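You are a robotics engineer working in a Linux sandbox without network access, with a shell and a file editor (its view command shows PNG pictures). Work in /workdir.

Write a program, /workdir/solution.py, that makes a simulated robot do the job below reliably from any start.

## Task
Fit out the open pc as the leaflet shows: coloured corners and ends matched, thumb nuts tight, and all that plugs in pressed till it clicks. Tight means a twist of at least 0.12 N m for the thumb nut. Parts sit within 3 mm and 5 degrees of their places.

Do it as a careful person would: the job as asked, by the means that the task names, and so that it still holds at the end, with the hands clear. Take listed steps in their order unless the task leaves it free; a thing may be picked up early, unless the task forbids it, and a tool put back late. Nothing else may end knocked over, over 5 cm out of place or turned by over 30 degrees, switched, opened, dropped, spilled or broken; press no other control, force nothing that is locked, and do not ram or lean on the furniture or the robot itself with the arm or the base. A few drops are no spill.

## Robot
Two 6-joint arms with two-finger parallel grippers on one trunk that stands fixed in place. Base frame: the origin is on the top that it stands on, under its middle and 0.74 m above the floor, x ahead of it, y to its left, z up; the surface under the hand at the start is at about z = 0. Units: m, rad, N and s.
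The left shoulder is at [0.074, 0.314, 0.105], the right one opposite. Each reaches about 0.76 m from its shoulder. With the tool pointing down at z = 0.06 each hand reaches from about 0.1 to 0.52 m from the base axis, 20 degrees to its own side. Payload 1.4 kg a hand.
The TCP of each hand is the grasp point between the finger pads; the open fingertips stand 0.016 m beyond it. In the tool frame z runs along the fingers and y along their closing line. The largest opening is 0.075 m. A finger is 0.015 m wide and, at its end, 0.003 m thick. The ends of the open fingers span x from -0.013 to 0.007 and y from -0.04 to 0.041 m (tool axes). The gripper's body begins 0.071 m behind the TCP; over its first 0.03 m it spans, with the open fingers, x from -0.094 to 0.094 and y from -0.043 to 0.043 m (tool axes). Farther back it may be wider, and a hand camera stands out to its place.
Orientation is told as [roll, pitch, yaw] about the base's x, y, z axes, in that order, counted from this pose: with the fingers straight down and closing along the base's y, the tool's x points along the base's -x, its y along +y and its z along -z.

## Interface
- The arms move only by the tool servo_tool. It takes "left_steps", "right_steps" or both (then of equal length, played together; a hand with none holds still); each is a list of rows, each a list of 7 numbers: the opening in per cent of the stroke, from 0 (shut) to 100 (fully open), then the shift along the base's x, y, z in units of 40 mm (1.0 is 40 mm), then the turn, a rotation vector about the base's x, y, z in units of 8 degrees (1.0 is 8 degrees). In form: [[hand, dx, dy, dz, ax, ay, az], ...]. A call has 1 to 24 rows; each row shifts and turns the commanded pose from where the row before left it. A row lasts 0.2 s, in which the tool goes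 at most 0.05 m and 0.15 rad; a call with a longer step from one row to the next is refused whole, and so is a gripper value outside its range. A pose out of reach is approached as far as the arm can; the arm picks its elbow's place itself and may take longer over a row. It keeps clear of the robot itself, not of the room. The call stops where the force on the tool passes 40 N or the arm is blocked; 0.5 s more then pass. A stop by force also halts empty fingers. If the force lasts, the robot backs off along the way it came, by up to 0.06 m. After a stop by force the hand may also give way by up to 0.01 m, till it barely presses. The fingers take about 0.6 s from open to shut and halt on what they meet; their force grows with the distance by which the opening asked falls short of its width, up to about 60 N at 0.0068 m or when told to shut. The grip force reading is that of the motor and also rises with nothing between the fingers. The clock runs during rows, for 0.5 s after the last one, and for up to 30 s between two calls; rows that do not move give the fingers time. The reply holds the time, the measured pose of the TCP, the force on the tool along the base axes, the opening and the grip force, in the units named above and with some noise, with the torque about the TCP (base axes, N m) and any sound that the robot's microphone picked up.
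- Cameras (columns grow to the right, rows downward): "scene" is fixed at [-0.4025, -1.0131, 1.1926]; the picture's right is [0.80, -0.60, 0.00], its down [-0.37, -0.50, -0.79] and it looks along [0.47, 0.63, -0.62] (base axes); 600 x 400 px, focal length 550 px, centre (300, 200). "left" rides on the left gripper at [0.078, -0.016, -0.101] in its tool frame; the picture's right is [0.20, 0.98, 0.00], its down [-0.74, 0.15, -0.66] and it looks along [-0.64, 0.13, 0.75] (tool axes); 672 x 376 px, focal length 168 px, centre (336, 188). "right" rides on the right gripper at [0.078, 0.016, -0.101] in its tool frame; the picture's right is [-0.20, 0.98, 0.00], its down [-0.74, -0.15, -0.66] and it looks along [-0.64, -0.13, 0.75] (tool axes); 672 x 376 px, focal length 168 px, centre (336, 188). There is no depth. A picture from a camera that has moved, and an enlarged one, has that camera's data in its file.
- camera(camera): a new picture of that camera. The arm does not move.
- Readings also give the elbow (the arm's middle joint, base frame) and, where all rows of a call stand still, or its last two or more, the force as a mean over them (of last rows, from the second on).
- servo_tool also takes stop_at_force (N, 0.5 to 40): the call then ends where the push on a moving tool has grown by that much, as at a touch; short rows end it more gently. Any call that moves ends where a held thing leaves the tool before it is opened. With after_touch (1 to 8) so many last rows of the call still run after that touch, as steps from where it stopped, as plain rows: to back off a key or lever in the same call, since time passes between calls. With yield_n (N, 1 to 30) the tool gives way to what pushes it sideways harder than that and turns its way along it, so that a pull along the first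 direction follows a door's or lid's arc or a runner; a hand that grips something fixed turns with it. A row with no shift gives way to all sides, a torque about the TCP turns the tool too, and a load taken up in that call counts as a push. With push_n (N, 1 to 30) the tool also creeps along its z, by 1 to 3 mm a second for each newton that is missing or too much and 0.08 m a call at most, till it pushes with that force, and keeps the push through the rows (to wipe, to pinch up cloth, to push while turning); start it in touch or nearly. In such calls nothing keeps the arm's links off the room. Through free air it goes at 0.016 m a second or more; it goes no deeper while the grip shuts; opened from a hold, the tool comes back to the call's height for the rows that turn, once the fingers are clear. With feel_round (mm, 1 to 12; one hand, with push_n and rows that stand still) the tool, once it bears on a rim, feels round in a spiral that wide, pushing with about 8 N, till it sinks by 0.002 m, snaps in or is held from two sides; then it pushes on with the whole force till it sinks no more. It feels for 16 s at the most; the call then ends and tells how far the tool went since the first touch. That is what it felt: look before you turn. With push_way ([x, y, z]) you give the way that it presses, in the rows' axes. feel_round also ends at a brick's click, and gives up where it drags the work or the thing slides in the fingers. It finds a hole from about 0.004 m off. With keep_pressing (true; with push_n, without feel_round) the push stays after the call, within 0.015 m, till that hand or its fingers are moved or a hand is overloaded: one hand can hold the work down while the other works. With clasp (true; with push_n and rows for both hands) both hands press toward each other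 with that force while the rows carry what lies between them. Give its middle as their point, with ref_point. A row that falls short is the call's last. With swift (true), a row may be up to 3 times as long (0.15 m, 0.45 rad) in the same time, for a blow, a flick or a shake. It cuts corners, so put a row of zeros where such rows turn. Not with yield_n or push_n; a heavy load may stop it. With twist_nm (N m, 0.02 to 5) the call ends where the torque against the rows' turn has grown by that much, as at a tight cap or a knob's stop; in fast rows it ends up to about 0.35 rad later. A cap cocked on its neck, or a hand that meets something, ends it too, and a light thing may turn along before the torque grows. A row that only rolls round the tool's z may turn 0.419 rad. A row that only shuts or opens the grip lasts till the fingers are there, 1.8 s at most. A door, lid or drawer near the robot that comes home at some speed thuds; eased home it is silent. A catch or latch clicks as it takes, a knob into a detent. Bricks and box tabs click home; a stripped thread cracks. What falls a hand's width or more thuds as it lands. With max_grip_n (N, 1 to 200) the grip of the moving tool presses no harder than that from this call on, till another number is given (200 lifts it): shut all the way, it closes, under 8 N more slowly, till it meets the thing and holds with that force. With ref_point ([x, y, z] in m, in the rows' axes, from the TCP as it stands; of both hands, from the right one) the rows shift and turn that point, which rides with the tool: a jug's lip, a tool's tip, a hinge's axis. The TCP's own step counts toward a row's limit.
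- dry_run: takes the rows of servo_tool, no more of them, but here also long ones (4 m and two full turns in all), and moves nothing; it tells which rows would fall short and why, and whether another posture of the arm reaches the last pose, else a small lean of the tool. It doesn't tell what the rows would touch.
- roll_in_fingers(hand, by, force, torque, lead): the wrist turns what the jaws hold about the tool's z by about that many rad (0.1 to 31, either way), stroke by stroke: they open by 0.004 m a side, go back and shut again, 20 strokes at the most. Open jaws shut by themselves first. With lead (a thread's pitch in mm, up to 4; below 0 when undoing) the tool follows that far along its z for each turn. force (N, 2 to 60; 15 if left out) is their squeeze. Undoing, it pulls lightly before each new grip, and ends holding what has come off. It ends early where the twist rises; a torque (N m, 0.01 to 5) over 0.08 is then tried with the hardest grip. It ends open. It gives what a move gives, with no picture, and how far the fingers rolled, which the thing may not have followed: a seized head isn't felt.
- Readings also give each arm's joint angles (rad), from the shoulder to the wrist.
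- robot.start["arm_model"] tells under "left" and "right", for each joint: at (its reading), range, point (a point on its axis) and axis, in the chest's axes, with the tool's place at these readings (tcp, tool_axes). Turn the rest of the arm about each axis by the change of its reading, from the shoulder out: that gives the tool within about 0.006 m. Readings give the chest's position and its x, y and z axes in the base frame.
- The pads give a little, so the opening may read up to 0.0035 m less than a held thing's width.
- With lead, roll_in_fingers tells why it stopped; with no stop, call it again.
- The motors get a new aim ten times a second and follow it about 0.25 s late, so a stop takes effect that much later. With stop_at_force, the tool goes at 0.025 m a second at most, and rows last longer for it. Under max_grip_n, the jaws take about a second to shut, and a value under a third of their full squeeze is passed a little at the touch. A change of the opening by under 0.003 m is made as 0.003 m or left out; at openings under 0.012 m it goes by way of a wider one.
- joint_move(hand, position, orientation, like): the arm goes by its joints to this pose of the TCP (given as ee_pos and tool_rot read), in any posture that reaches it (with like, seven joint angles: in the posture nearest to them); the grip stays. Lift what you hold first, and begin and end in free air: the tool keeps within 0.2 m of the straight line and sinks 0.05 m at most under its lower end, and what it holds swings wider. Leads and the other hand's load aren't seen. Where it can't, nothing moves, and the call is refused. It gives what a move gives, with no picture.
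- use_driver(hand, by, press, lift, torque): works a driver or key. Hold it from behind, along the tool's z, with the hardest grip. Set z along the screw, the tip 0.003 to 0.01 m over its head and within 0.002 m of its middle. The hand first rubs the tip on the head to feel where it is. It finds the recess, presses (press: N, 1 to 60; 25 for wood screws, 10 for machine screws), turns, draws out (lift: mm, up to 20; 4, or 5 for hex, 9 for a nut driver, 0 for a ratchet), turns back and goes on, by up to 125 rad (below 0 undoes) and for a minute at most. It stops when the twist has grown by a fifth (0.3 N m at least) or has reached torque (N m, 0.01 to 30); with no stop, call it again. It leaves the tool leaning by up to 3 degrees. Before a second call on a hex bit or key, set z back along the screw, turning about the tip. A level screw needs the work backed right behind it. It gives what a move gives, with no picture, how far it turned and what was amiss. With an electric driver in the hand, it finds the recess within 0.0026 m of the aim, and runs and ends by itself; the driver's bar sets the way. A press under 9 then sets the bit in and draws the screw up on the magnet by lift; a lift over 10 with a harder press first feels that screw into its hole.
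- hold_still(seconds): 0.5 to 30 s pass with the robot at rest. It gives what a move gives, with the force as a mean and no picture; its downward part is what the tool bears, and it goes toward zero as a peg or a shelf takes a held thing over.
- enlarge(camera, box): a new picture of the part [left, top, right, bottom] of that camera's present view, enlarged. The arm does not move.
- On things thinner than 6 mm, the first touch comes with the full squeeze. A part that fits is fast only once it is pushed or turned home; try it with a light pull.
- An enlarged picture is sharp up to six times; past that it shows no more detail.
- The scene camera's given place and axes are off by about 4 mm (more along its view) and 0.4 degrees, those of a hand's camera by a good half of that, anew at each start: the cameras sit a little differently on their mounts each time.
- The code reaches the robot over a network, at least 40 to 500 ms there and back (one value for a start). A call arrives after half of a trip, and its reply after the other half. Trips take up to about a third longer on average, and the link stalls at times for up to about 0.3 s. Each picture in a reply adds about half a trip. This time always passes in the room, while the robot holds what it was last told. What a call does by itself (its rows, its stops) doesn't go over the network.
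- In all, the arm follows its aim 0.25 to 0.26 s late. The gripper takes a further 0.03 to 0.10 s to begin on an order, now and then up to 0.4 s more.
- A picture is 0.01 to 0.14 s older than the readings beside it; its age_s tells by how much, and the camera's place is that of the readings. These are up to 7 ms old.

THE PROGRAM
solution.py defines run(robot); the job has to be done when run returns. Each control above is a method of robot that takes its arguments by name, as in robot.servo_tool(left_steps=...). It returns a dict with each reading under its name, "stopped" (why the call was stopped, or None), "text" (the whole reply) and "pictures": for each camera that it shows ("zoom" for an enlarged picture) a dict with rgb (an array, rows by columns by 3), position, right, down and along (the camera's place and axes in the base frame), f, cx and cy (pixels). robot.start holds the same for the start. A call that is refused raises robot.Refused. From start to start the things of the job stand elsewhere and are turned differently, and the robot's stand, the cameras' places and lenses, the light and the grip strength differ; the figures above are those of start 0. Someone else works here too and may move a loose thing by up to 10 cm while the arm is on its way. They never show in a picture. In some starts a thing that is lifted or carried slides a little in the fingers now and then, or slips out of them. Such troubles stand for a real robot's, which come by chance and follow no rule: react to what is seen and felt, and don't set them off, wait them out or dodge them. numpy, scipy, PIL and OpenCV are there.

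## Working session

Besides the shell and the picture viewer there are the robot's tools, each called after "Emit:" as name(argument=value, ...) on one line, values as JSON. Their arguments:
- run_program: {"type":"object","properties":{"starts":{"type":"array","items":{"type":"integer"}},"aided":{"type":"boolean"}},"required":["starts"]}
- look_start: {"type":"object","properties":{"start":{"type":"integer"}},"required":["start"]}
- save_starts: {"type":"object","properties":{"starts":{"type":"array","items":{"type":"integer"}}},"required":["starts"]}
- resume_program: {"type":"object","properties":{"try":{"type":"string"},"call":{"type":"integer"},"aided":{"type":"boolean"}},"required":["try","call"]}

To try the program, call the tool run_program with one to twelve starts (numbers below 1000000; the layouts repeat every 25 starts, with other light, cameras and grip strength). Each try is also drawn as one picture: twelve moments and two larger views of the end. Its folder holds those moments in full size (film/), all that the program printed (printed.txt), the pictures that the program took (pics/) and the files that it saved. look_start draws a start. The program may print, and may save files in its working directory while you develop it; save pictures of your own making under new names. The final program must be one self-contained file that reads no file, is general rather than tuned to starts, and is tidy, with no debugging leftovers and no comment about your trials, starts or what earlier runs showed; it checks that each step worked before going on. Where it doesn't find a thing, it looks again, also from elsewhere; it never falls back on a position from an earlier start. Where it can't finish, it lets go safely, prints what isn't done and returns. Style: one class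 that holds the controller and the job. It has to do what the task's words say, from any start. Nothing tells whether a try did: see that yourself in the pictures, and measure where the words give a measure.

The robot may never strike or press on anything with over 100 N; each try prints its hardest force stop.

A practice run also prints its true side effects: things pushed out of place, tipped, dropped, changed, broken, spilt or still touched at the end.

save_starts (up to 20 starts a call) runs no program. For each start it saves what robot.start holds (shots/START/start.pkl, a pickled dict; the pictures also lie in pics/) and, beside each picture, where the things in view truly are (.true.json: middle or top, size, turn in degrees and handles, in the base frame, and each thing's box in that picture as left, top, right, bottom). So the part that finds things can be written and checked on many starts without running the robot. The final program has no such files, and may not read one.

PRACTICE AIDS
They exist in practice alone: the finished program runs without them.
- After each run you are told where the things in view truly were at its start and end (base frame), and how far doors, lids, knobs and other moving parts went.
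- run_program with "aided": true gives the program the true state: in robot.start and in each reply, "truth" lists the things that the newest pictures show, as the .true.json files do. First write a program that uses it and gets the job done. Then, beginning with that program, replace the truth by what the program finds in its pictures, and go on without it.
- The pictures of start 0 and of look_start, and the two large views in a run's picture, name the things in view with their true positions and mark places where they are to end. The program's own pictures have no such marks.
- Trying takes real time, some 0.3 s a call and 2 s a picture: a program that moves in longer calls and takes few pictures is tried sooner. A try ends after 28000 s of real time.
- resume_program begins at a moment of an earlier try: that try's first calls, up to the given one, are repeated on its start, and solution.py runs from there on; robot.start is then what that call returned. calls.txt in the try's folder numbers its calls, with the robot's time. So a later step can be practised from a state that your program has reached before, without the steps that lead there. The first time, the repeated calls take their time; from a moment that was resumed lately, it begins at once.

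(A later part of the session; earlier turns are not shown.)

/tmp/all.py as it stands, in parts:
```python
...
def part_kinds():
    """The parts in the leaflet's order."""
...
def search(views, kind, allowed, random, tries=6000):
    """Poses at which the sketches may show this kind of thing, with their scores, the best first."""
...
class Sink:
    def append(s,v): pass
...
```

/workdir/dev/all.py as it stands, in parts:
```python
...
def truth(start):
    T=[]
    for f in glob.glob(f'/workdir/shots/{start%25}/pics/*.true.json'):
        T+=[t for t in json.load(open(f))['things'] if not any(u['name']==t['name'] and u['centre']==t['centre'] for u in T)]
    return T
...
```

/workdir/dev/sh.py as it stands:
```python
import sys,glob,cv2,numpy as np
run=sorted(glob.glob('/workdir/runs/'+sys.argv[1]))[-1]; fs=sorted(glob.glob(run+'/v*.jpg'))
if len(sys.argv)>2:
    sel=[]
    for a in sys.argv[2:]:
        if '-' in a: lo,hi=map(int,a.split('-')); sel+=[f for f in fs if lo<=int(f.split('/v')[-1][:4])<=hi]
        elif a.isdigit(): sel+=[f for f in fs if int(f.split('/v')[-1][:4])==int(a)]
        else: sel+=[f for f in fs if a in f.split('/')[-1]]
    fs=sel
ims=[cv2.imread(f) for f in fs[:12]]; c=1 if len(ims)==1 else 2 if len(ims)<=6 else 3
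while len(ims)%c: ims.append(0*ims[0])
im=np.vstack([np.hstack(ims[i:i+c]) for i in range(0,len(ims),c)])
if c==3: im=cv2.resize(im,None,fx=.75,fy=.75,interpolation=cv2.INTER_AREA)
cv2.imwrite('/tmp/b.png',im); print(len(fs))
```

```bash
cd /workdir; cat runs/027_start11/printed.txt
```

```text
[410] plan power supply holds [12, 4] ends [0.6 inf] cost 1.9 left insert
[414] inspect power supply found 0.78 look 0.55 [-0.3 -0.2  0.2  0.5 -0.5  4.6] at [520.8 111.8   0.6]
[423] closed width 49.8 for 50.0
[426] load power supply found 0.68 0.68 width 49.8 [-0.   0.   0.1  0.2 -0.2 -0.1]
[426] plan power supply holds [1, 0] ends [0.6 inf] cost 1.2 left insert
[432] load power supply found 0.71 0.71 width 49.8 [-0.   0.2  0.   0.2 -0.1 -0.2]
[433] seat found 0.52 [-0.2 -0.  -0.1 -0.1 -0.7  1.8]
[439] seat found 0.50 [-0.2 -0.1 -0.1 -0.  -1.   1.6]
[457] touch [ 0.2 -0.2 -0.   0.7 -0.1 -0.4]
[459] press 10 [ 0.6  0.3  0.3  0.3  1.  -0.9] F [-0.1  1.3  8.7] 
[460] press 20 [ 0.6  0.5  0.3 -0.8  1.1 -2.1] F [-0.9  0.4 18.5] 
[461] press 25 [ 0.6  0.9  0.3 -3.3  1.3 -4.1] F [ 1.   0.7 23.4] 
[462] press 30 [ 0.8  1.6  0.3 -5.1  1.9 -8.2] F [-0.8  0.7 25.3] 
[463] press 35 [ 0.8  1.9  0.3 -6.3  2.  -8.9] F [-2.3 -0.1 29.7] 
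[464] press 38 [ 0.9  2.   0.3 -6.7  2.5 -9.2] F [ 0.9  0.7 32.7] 
[465] press 41 [ 1.   2.   0.3 -6.8  2.5 -9.6] F [ 1.   0.5 36.8] 
[467] eased [ 0.7  0.   0.4  0.9  0.6 -0.2]
[471] plan network card holds [10, 0] ends [0.3 inf] cost 9.8 left hand_over
[475] inspect network card found 0.74 look 0.61 [-0.  -0.7  0.2  0.1  0.9  1.2] at [161.9 513.3  12.7]
[483] closed width 45.1 for 45.9
[486] load network card found 0.62 0.62 width 45.1 [ 0.1  0.2  0.2  0.2 -0.3  0.2]
[486] plan network card holds [1, 0] ends [0.3 inf] cost 9.4 left hand_over
[490] load network card found 0.45 0.46 width 45.1 [ 0.  -0.   0.   0.1 -0.1 -0.3]
[494] offer found 0.54 [ 1.1 -0.3 -1.  -0.4 -4.9 -0.7]
[498] offer found 0.62 [-0.8 -0.1  0.   0.2  4.4  0.8]
[504] closed width 45.1 for 45.9
[508] load network card found 0.36 0.38 width 45.1 [-0.2 -0.5 -0.   0.3  0.1  0.3]
[508] plan network card holds [0, 1] ends [0.3 inf] cost 4.9 right hand_over
[513] load network card found 0.38 0.40 width 45.1 [-0.1 -0.1  0.   0.1  0.1 -0.1]
[516] offer found 0.53 [-0.5 -0.9 -0.5  2.5  0.9  3.1]
[519] offer found 0.56 [ 0.4  0.  -0.1 -0.3  0.1 -0.8]
[524] closed width 9.7 for 9.9
[529] load network card found 0.47 0.48 width 9.7 [ 0.   0.1 -0.8 -2.3 -0.4  0.1]
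[529] plan network card holds [1, 0] ends [0.3 inf] cost 0.3 left insert
[533] load network card found 0.40 0.41 width 9.7 [-0.   0.5 -0.1 -0.1 -0.1 -0.1]
[534] seat found 0.44 [-0.   0.1  0.1 -0.8 -0.1  0.3]
[538] seat found 0.43 [-0.   0.1  0.1 -0.8 -0.1  0.1]
[542] touch [ 0.4 -0.  -0.   0.1  1.9  8.1]
[543] wiggle 2 [ 0.7  0.3  0.4 -0.4  2.4  7.9]
[544] wiggle 3.5 [ 0.7  0.2  0.5 -0.3  2.1  7.4]
[545] wiggle 5 [0.4 0.2 0.4 0.2 1.4 7.5]
[547] press 10 [ 0.1  0.7  0.7 -1.5 -0.1  2.6] F [-0.5 -0.6  6.9] 
[548] HEARD {'heard': 'snap'}
[548] press 20 [-0.1  1.   0.6 -1.8 -0.4  0.5] F [-1.9  0.6 13.9] {'heard': 'snap'}
[550] eased [-0.6  0.6  0.4 -0.8 -2.2  1.6]
[554] plan graphics card holds [11, 0] ends [0.3 inf] cost 9.9 left hand_over
[558] inspect graphics card found 0.66 look 0.46 [ 0.1 -0.1  0.1 -1.1  0.8  0.5] at [196.5 610.   16.2]
[565] closed width 60.7 for 60.5
[568] load graphics card found 0.53 0.58 width 60.7 [-0.2 -0.5  0.1  0.1 -0.2 -0.9]
[568] plan graphics card holds [1, 0] ends [0.3 inf] cost 9.3 left hand_over
[576] load graphics card found 0.58 0.60 width 60.5 [ 0.3  1.4 -0.3  2.1 -0.2  0.4]
[579] offer found 0.70 [-0.2 -1.2  3.1  0.8 -1.5  2.8]
[585] offer found 0.63 [ 0.  -0.1  0.   0.5 -0.  -0.2]
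[590] closed width 60.5 for 60.5
[594] load graphics card found 0.59 0.60 width 60.5 [ 0.1  1.4  0.1 -0.3 -0.4  0.5]
[594] plan graphics card holds [0, 1] ends [0.3 inf] cost 4.7 right hand_over
[601] load graphics card found 0.53 0.53 width 60.5 [ 0.1 -1.   0.1 -0.2 -0.1 -0.4]
[604] offer found 0.55 [-0.9 -0.1  0.1  2.6 -3.2  0.6]
[608] offer found 0.55 [ 0.4 -0.3 -0.   0.3 -0.9  0.1]
[615] closed width 14.1 for 14.1
[620] load graphics card found 0.51 0.52 width 14.1 [-0.1 -0.5 -0.1 -1.3 -0.3  0.7]
[620] plan graphics card holds [1, 0] ends [0.3 inf] cost 0.3 left insert
[624] load graphics card found 0.32 0.32 width 14.1 [ 0.  -0.4  0.   0.1 -0.1  0.1]
[625] seat found 0.40 [ 0.1 -0.2  0.1 -0.9  0.4  0.1]
[628] seat found 0.45 [ 0.1 -0.2  0.  -0.5 -0.1  0.1]
[639] touch [-0.  -0.1  0.1 -0.3 -0.3  0.3]
[641] press 10 [ 0.4  0.4  0.5 -1.7  1.2 -0.4] F [-1.  -0.6  9. ] 
[642] press 20 [ 0.4  0.5  0.5 -1.9  1.4 -1.4] F [-1.3 -0.5 19.8] 
[643] press 25 [ 0.5  0.7  0.5 -2.9  1.7 -2.3] F [ 0.4  0.8 24.6] 
[644] HEARD {'heard': 'snap'}
[644] press 30 [ 0.4  1.3  0.4 -4.6  0.9 -6. ] F [-0.5  2.  26.7] {'heard': 'snap'}
[646] eased [ 0.3  0.4  0.3 -1.1  0.2 -0.8]
[650] plan disk drive holds [7, 0] ends [0.2 inf] cost 9.6 left hand_over
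[650] plan disk drive holds [8, 0] ends [0.2 inf] cost 9.9 left hand_over
[655] inspect disk drive found 0.48 look 0.35 [ 0.4  0.4 -0.1 -1.2 -1.6  0.8] at [422.8 621.8   9. ]
[664] closed width 8.8 for 9.4
[667] load disk drive found 0.54 0.58 width 8.8 [-0.1 -0.7 -0.1 -0.6 -0.1 -0.3]
[667] plan disk drive holds [1, 0] ends [0.2 inf] cost 9.0 left hand_over
[674] load disk drive found 0.67 0.68 width 8.8 [ 0.1 -1.2  0.6 -1.1  0.   0.1]
[677] offer found 0.71 [ 0.  -1.5 -1.1 -7.6 -3.6  4.1]
[683] offer found 0.75 [ 0.   0.3  0.   0.9  0.5 -0.2]
[688] closed width 8.8 for 9.4
[692] load disk drive found 0.29 0.63 width 8.8 [-1.1 -5.  -0.9  0.3 -1.4 -3.5]
[692] plan disk drive holds [0, 1] ends [0.2 inf] cost 4.5 right hand_over
[697] load disk drive found 0.55 0.61 width 8.8 [ 0.1  0.2 -0.1  0.9 -0.  -0.4]
[700] offer found 0.41 [ 0.9  0.2  0.3 -5.8  4.6 -5.5]
[704] offer found 0.33 [ 0.6 -0.2  0.4 -2.2  2.4 -2.1]
[710] closed width 9.0 for 9.4
[714] load disk drive found 0.19 0.22 width 8.8 [ 0.7  0.3  0.2  1.3  0.5 -1.4]
[714] plan disk drive holds [1, 0] ends [0.2 inf] cost 0.2 left insert
[723] load disk drive found 0.23 0.31 width 8.8 [ 0.9 -3.4 -1.7  0.8 -0.7  1.6]
[724] seat found 0.38 [-0.2  0.  -0.   0.8 -0.6  0. ]
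[733] seat found 0.42 [-0.4 -0.  -0.1  0.2 -0.5  3.1]
[742] touch [-0.1  0.4 -0.  -9.1  0.1 24.9]
[743] wiggle 2 [ 0.7  1.3  0.4 -9.6  1.1 26.6]
[744] wiggle 3.5 [ 0.8  1.9  0.5 -9.8  0.9 27.3]
[745] wiggle 5 [  0.5   1.8   0.6 -10.   -0.4  27. ]
[747] press 10 [  1.1   1.8   0.8 -10.3   0.   26.9] F [-2.2  0.3  9.1] 
[748] press 20 [  1.3   3.6   1.  -15.9   0.2  17. ] F [-3.9  0.5 11.5] 
[749] press 25 [  1.2   3.6   1.6 -15.8  -0.6  15.9] F [-4.   0.3 13.9] 
[750] press 30 [  1.2   5.6   1.6 -21.3  -0.8   2.9] F [-4.8 -0.9 12. ] 
[751] press 35 [  1.2   5.8   1.6 -21.3  -0.8   2.5] F [-1.8 -0.1 15.9] 
[752] press 38 [  1.2   5.9   1.6 -21.3  -0.8   2.3] F [-2.   0.1 18.8] 
[753] press 41 [  1.2   5.9   1.6 -21.2  -0.8   2.1] F [-4. -1. 22.] 
[754] press 44 [  1.2   5.8   1.5 -21.   -0.8   2. ] F [-0.7  0.1 24.7] 
[755] press 47 [  1.2   5.8   1.5 -20.9  -0.8   1.7] F [-2.7  0.4 27.5] 
[757] eased [  1.1   3.4   0.9 -13.2  -1.4  17.9]
[761] plan disk drive holds [8, 0] ends [0.5 inf] cost 10.2 left hand_over
[767] inspect disk drive found 0.66 look 0.38 [ 0.2  1.1  0.2 -0.3 -0.6  1.1] at [468.4 620.9  10.5]
[776] closed width 8.8 for 9.4
[779] load disk drive found 0.50 0.59 width 8.8 [-0.1 -1.8  0.9 -3.5 -0.3  2.5]
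[779] plan disk drive holds [1, 0] ends [0.5 inf] cost 9.2 left hand_over
[786] load disk drive found 0.51 0.52 width 8.8 [0.2 0.  0.1 0.  0.  0. ]
[789] offer found 0.62 [ 0.5  0.1  1.4 -2.2 -0.7  2.1]
[793] offer found 0.64 [0.3 0.6 0.  2.9 0.2 0.4]
[800] closed width 8.8 for 9.4
[804] load disk drive found 0.67 0.67 width 8.8 [-0.1 -1.   0.1  0.8 -0.1  0.4]
[804] plan disk drive holds [0, 1] ends [0.5 inf] cost 4.7 right hand_over
[810] load disk drive found 0.73 0.74 width 8.8 [-0.  -0.1  0.   0.   0.   0.1]
[813] offer found 0.78 [ 0.  -0.9 -0.   1.4 -0.3 -3.1]
[817] offer found 0.76 [ 0.2 -1.4 -0.2  2.1  0.3 -1. ]
[823] closed width 8.8 for 9.4
[828] load disk drive found 0.53 0.55 width 8.8 [-0.2  0.2 -0.1 -0.4 -0.2 -0.4]
[828] plan disk drive holds [1, 0] ends [0.5 inf] cost 0.5 left insert
[831] load disk drive found 0.55 0.60 width 8.8 [-0.1  0.2  0.2  0.1 -0.1 -0.3]
[832] seat found 0.29 [-0.4  0.  -0.1 -0.2  0.8 -2.1]
[835] seat found 0.31 [ 1.1 -0.6  0.2  2.9 -1.1  5.1]
[847] touch [ 0.1 -0.5 -0.2  1.1  0.3 10.8]
[849] press 10 [ 0.4 -0.6 -0.2  1.   0.6 10.6] F [ 0.3  0.  10.6] 
[850] press 20 [ 0.7 -0.2 -0.3 -0.8  1.7  8.1] F [-4.   0.3 16.3] 
[851] press 25 [ 1.   1.6 -0.3 -8.1  2.3  1.9] F [-2.9  0.1 17.2] 
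[852] press 30 [ 1.   1.6 -0.4 -8.3  1.9  1.7] F [-1.2  0.2 23.3] 
[853] press 35 [ 1.1  2.2 -0.4 -9.   2.1 -0.5] F [-2.1  0.4 26.6] 
[854] press 38 [  1.2   2.5  -0.4 -10.6   2.5  -1.9] F [-2.4 -1.  28.8] 
[855] press 41 [  1.2   2.6  -0.4 -11.3   2.7  -2.4] F [-2.2  0.5 31.5] 
[856] press 44 [  1.2   2.6  -0.4 -11.2   2.7  -2.6] F [-0.6 -1.5 35.7] 
[858] eased [ 1.1  1.1 -0.3 -5.2  0.9  3.7]
```

```bash
cd /workdir; python3 dev/sh.py 027_start11 692-765 828-870
```

```text
14
```

View /tmp/b.png

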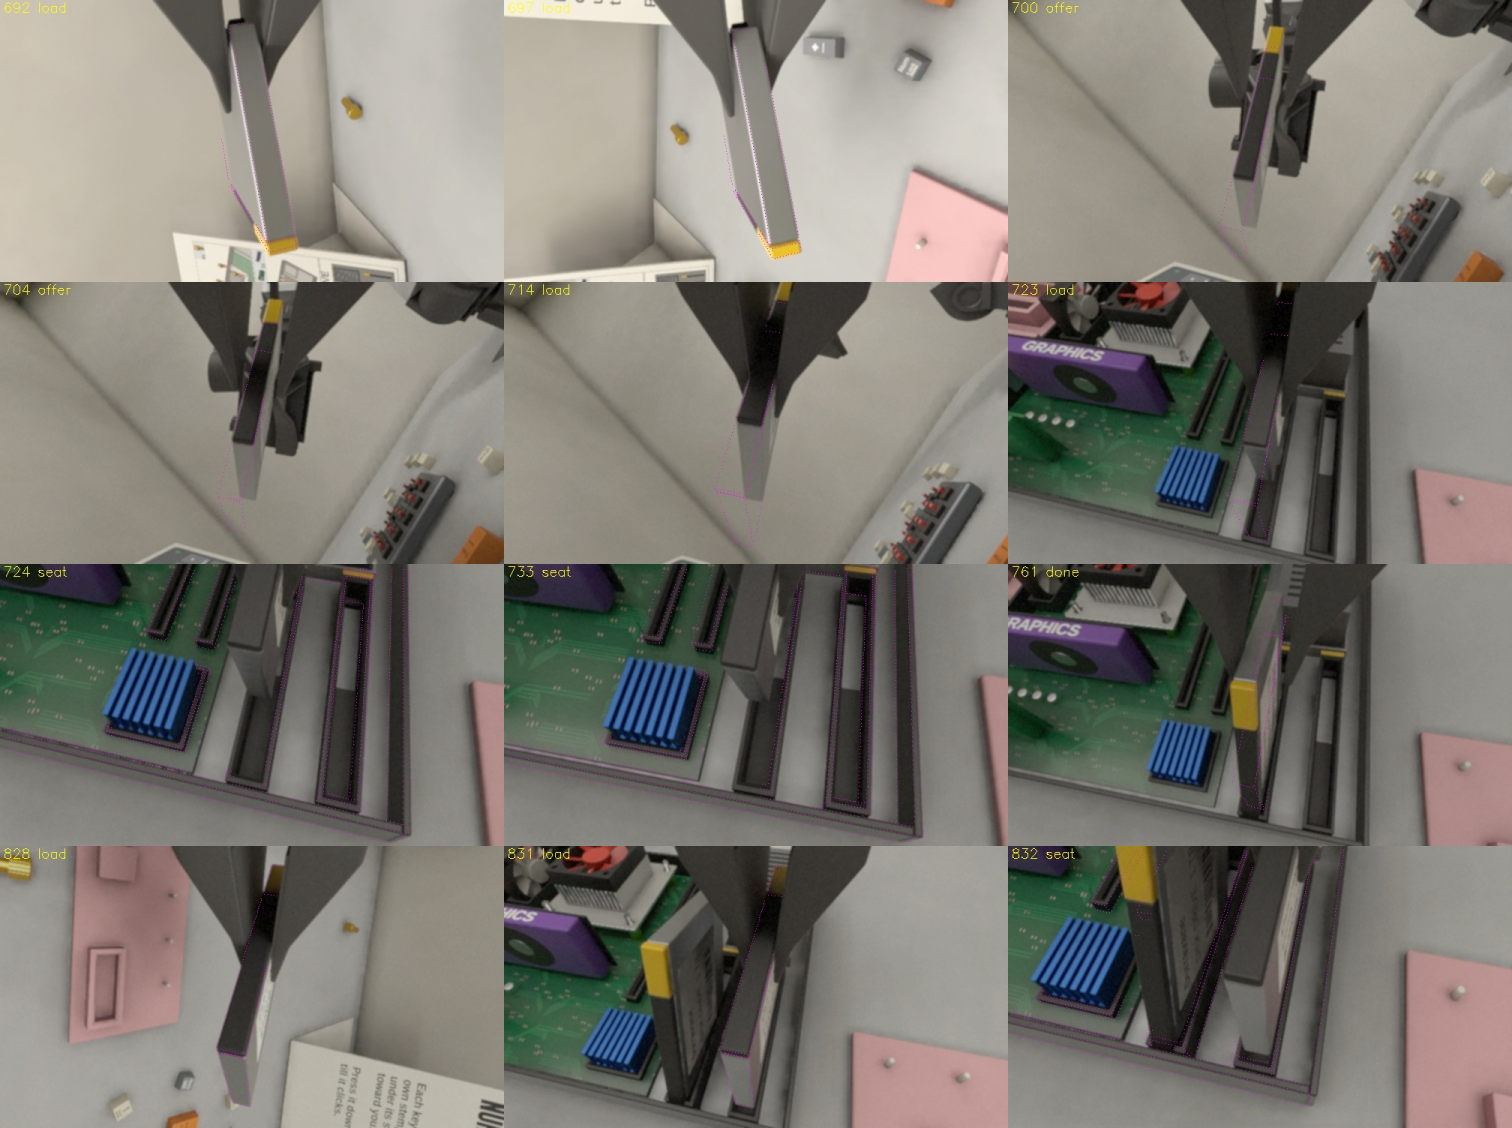

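```bash
cd /workdir
cat > /tmp/c.py <<'E'
exec(open('/workdir/dev/all.py').read())
names=[k.name for k in part_kinds()]
for s in range(20):
    T=truth(s); out=[]
    for t in T:
        n=[k for k in names if t['name'].endswith(k)]
        if not n: continue
        x,y,z=t['centre']; r=min(math.hypot(x-.06,y-.3),math.hypot(x-.06,y+.3))
        if r>.54 or r<.17 or x<.1 or t['tilt'] not in (0,83,90): out.append('%s r%d (%d,%d,%d) y%d t%d'%(n[0][:5],r*1e3,x*1e3,y*1e3,z*1e3,t['yaw'],t['tilt']))
    print(s,len([t for t in T if any(t['name'].endswith(k) for k in names)]),' | '.join(out))
E
python3 /tmp/c.py
```

```text
0 14 
1 16 large r145 (151,-414,18) y149 t0 | thumb r133 (188,-262,8) y24 t83 | netwo r234 (291,260,17) y-78 t85
2 14 power r581 (635,-216,28) y-10 t0 | netwo r139 (198,318,6) y78 t90
3 16 power r581 (619,-140,28) y2 t0 | thumb r261 (307,-214,12) y-130 t102 | thumb r153 (145,-172,8) y17 t83 | thumb r146 (204,-271,8) y94 t83
4 15 thumb r165 (122,147,8) y-135 t83 | thumb r136 (138,-188,8) y29 t83 | red c r233 (97,-69,8) y23 t0 | netwo r133 (170,375,6) y111 t90
5 16 thumb r146 (196,-245,8) y156 t83 | thumb r98 (145,-250,8) y147 t83 | small r161 (116,-149,10) y83 t0 | graph r169 (182,182,8) y-12 t90 | netwo r126 (171,360,6) y-108 t90
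6 16 proce r159 (193,-212,23) y-85 t0 | large r187 (83,-114,18) y165 t0 | case  r139 (198,-318,36) y-85 t90 | small r556 (613,-242,10) y-179 t0 | graph r459 (504,417,13) y-178 t97 | netwo r105 (165,296,6) y63 t90
7 16 case  r168 (228,-289,36) y-91 t90 | red c r142 (30,-161,8) y-100 t0 | small r592 (652,-289,10) y68 t0 | netwo r136 (176,371,11) y-22 t90
8 15 thumb r135 (160,-392,8) y85 t83 | thumb r190 (75,-110,8) y80 t83 | graph r335 (392,350,40) y81 t12 | netwo r144 (166,202,6) y174 t90
9 16 thumb r241 (94,61,8) y141 t83 | thumb r122 (154,-222,8) y-89 t83
10 16 
11 14 thumb r133 (55,167,8) y91 t83 | thumb r116 (176,298,8) y-180 t83 | thumb r633 (661,100,8) y-8 t83
12 15 netwo r169 (221,352,15) y-51 t111
13 14 case  r150 (209,-278,36) y-76 t90 | memor r165 (223,331,29) y-92 t0
14 15 thumb r117 (158,235,8) y56 t83 | thumb r93 (151,277,8) y-119 t83 | small r552 (534,17,10) y-4 t0 | netwo r167 (161,433,6) y-65 t90
15 16 proce r169 (172,-173,23) y-51 t0 | graph r142 (193,350,8) y86 t90
16 15 power r625 (637,58,28) y-36 t0 | thumb r171 (18,134,8) y142 t83 | small r546 (558,76,10) y-75 t0 | disk  r545 (482,646,46) y-89 t0
17 16 thumb r197 (257,-293,11) y64 t72 | thumb r142 (176,-217,8) y131 t83 | thumb r107 (164,-274,8) y65 t83 | small r566 (621,-379,10) y-144 t0 | netwo r157 (165,182,6) y1 t90
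18 16 thumb r95 (154,318,8) y-46 t83 | thumb r115 (163,247,8) y-133 t83 | small r590 (572,-5,10) y-8 t0 | graph r297 (92,596,13) y-127 t98
19 16 thumb r139 (191,-347,8) y36 t83 | thumb r310 (328,-144,15) y2 t77 | red c r118 (149,-222,8) y-168 t0 | small r563 (619,-231,10) y-169 t0 | memor r166 (218,352,29) y-79 t0
```

```bash
cd /workdir; ls; wc -l src/*.py exp/dev.py; cat mk.sh
```

```text
__pycache__
dev
exp
mk.sh
pics
runs
shots
solution.py
src
start0
survey.py
survey2.py
    98 src/a_head.py
    90 src/b_solids.py
   194 src/c_models.py
   237 src/d_vision.py
   294 src/d_vision2.py
   189 src/e_arm.py
    44 src/f_map.py
    19 src/f_plan.py
   251 src/g_robot.py
   146 src/h_calib.py
    68 src/i_find.py
   138 src/j_plan.py
   259 src/k_work.py
    49 exp/dev.py
  2076 total
#!/bin/sh
cd /workdir; cat src/*.py exp/dev.py $1 > solution.py; python3 -m py_compile solution.py && python3 -m pyflakes solution.py 2>/dev/null | grep -v "imported but" | head
```

```bash
cd /workdir; cat src/a_*.py src/b_*.py
```

```text
"""Fits out the open PC as its leaflet shows, with two arms and their hand cameras.

Every thing is a small model of convex solids. The cameras lay these models on their pictures to
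tell where things are, and the same models keep the hands clear of what stands around. Lengths are
in m, except in the models, which are in mm.
"""
import functools
import heapq
import itertools
import math
from types import SimpleNamespace as Record

import cv2
import numpy as np
from scipy.optimize import least_squares
from scipy.spatial import ConvexHull
from scipy.spatial.transform import Rotation

cv2.setNumThreads(1)
MM = 0.001
DEG = math.pi / 180
UP = np.array([0.0, 0.0, 1.0])
DOWNWARD = np.diag([-1.0, 1.0, -1.0])
X, Y, Z = range(3)


# ---------------------------------------------------------------- poses (singly or in stacks)

def spin(axis, angle):
    angle = np.asarray(angle, float)
    i, j = (axis + 1) % 3, (axis + 2) % 3
    out = np.zeros(angle.shape + (3, 3))
    out[..., axis, axis] = 1
    out[..., i, i] = out[..., j, j] = np.cos(angle)
    out[..., j, i] = np.sin(angle)
    out[..., i, j] = -out[..., j, i]
    return out


def exp_rot(vector):
    return Rotation.from_rotvec(vector).as_matrix()


def log_rot(matrix):
    return Rotation.from_matrix(matrix).as_rotvec()


def pose(rotation=np.eye(3), position=(0, 0, 0)):
    out = np.zeros(np.broadcast_shapes(np.shape(rotation)[:-2], np.shape(position)[:-1]) + (4, 4))
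    out[..., :3, :3], out[..., :3, 3], out[..., 3, 3] = rotation, position, 1
    return out


def inverse(frame):
    back = np.swapaxes(frame[..., :3, :3], -1, -2)
    return pose(back, -(back @ frame[..., :3, 3:])[..., 0])


def apply(frame, points):
    """Points in a frame's axes, told in its parent's."""
    turned = np.asarray(points, float) @ np.swapaxes(frame[..., :3, :3], -1, -2)
    stacked = frame.ndim > 2 and np.ndim(points) > 1
    return turned + (frame[..., None, :3, 3] if stacked else frame[..., :3, 3])


def shifted(frame, shift):
    return pose(frame[..., :3, :3], frame[..., :3, 3] + shift)


def nudged(frame, step):
    """The frame after a small step (turn, shift) in its own axes."""
    return frame @ pose(exp_rot(step[..., :3]), step[..., 3:])


def gap(start, end):
    """The step (turn, shift) in start's axes that leads to end."""
    between = inverse(start) @ end
    return np.concatenate([log_rot(between[..., :3, :3]), between[..., :3, 3]], -1)


def length(vector):
    return np.linalg.norm(vector, axis=-1)


def unit(vector):
    return np.asarray(vector, float) / np.maximum(length(vector), 1e-12)[..., None]


def axes_from(along, across):
    """The rotation whose z is along and whose y is as near to across as may be."""
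    along = unit(along)
    first = unit(np.cross(across, along))
    return np.stack(np.broadcast_arrays(first, np.cross(along, first), along), -1)


def doubt(degrees, millimetres):
    """The covariance of a step, from its spreads about and along the axes."""
    return np.diag(np.r_[np.ones(3) * degrees * DEG, np.ones(3) * millimetres * MM] ** 2)

# ---------------------------------------------------------------- shapes

# Paints: log brightness against the table, two log colour ratios, and how far each may stray.
PAINTS = {
    "any": (0.0, 0.0, 0.0, 9.0, 9.0),
    "table": (-0.05, 0.0, 0.0, 0.4, 0.06),
    "black": (-1.45, 0.02, -0.01, 0.55, 0.18),
    "slate": (-0.75, 0.0, 0.02, 0.42, 0.1),
    "finger": (-1.15, 0.02, -0.03, 0.5, 0.13),
    "metal": (-0.3, 0.04, 0.0, 0.75, 0.19),
    "white": (-0.15, 0.05, -0.05, 0.5, 0.15),
    "paper": (0.15, 0.022, -0.043, 0.3, 0.035),
    "green": (-0.9, -0.58, -0.36, 0.55, 0.3),
    "blue": (-1.0, -0.55, 0.6, 0.7, 0.3),
    "red": (-0.8, 0.9, -0.07, 0.6, 0.28),
    "purple": (-0.9, 0.37, 0.55, 0.6, 0.22),
    "yellow": (-0.4, 0.24, -1.2, 0.6, 0.38),
    "ochre": (-0.7, 0.19, -0.65, 0.5, 0.27),
    "pink": (-0.35, 0.32, 0.03, 0.55, 0.13),
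}
PAINT_NAMES = list(PAINTS)
PAINT_TABLE = np.array(list(PAINTS.values()), np.float32)


def hull(paint, points):
    """A convex solid from its corners in mm: its planes and the edges between them."""
    points = np.asarray(points, float) * MM
    found = ConvexHull(points)
    planes, face = [], []
    for equation in found.equations:
        same = [i for i, p in enumerate(planes) if p[:3] @ equation[:3] > 1 - 1e-7]
        face.append(same[0] if same else len(planes))
        if not same:
            planes.append(equation)
    edges = [(*np.delete(found.simplices[i], k), face[i], face[j])
             for i, near in enumerate(found.neighbors) for k, j in enumerate(near)
             if i < j and face[i] != face[j]]
    return Record(paint=PAINT_NAMES.index(paint), points=points, planes=np.array(planes),
                  edges=np.array(edges))


def box(paint, xs, ys, zs):
    return [hull(paint, list(itertools.product(xs, ys, zs)))]


def rod(paint, x, y, rings, sides=16, axis=2):
    """A round solid through (x, y) from rings of (height, radius), along z or another axis."""
    turn = np.arange(sides) * 2 * math.pi / sides
    points = [(x + r * math.cos(t), y + r * math.sin(t), z) for z, r in rings for t in turn]
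    return [hull(paint, np.array(points)[:, {0: [2, 0, 1], 1: [0, 2, 1], 2: [0, 1, 2]}[axis]])]


def prism(paint, corners, zs):
    return [hull(paint, [(x, y, z) for x, y in corners for z in zs])]


def walls(paint, xs, ys, zs, thick):
    """An open frame with these outer bounds."""
    (x0, x1), (y0, y1) = xs, ys
    return (box(paint, (x0, x0 + thick), ys, zs) + box(paint, (x1 - thick, x1), ys, zs)
            + box(paint, xs, (y0, y0 + thick), zs) + box(paint, xs, (y1 - thick, y1), zs))


def skin(solids, spacing):
    """Points spread over the solids' faces, about this far apart."""
    points = []
    for solid in solids:
        for corners in solid.points[ConvexHull(solid.points).simplices]:
            count = int(length(corners - np.roll(corners, 1, 0)).max() / spacing * 1.5) + 1
            shares = np.array([(i, j, count - i - j) for i in range(count + 1) for j in range(count + 1 - i)])
            points.append(shares / count @ corners)
    points = np.concatenate([s.points for s in solids] + points)
    return points[np.sort(np.unique(np.round(points / spacing), axis=0, return_index=True)[1])]


def body(solids):
    """Solids joined into one rigid shape, with flat tables of their edges."""
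    points = np.concatenate([s.points for s in solids])
    low, high = points.min(0), points.max(0)
    bulk = [hull("any", points / MM)]
    return Record(
        solids=solids, low=low, high=high, middle=(low + high) / 2,
        templates={}, bulk=bulk, skin=skin(bulk, max(6 * MM, length(high - low) / 16)),
        ends=np.concatenate([s.points[s.edges[:, :2]] for s in solids]),
        normals=np.concatenate([s.planes[s.edges[:, 2:], :3] for s in solids]),
        owner=np.concatenate([np.full(len(s.edges), i) for i, s in enumerate(solids)]),
        corners=np.array([list(itertools.product(*zip(s.points.min(0), s.points.max(0))))
                          for s in solids]))
```

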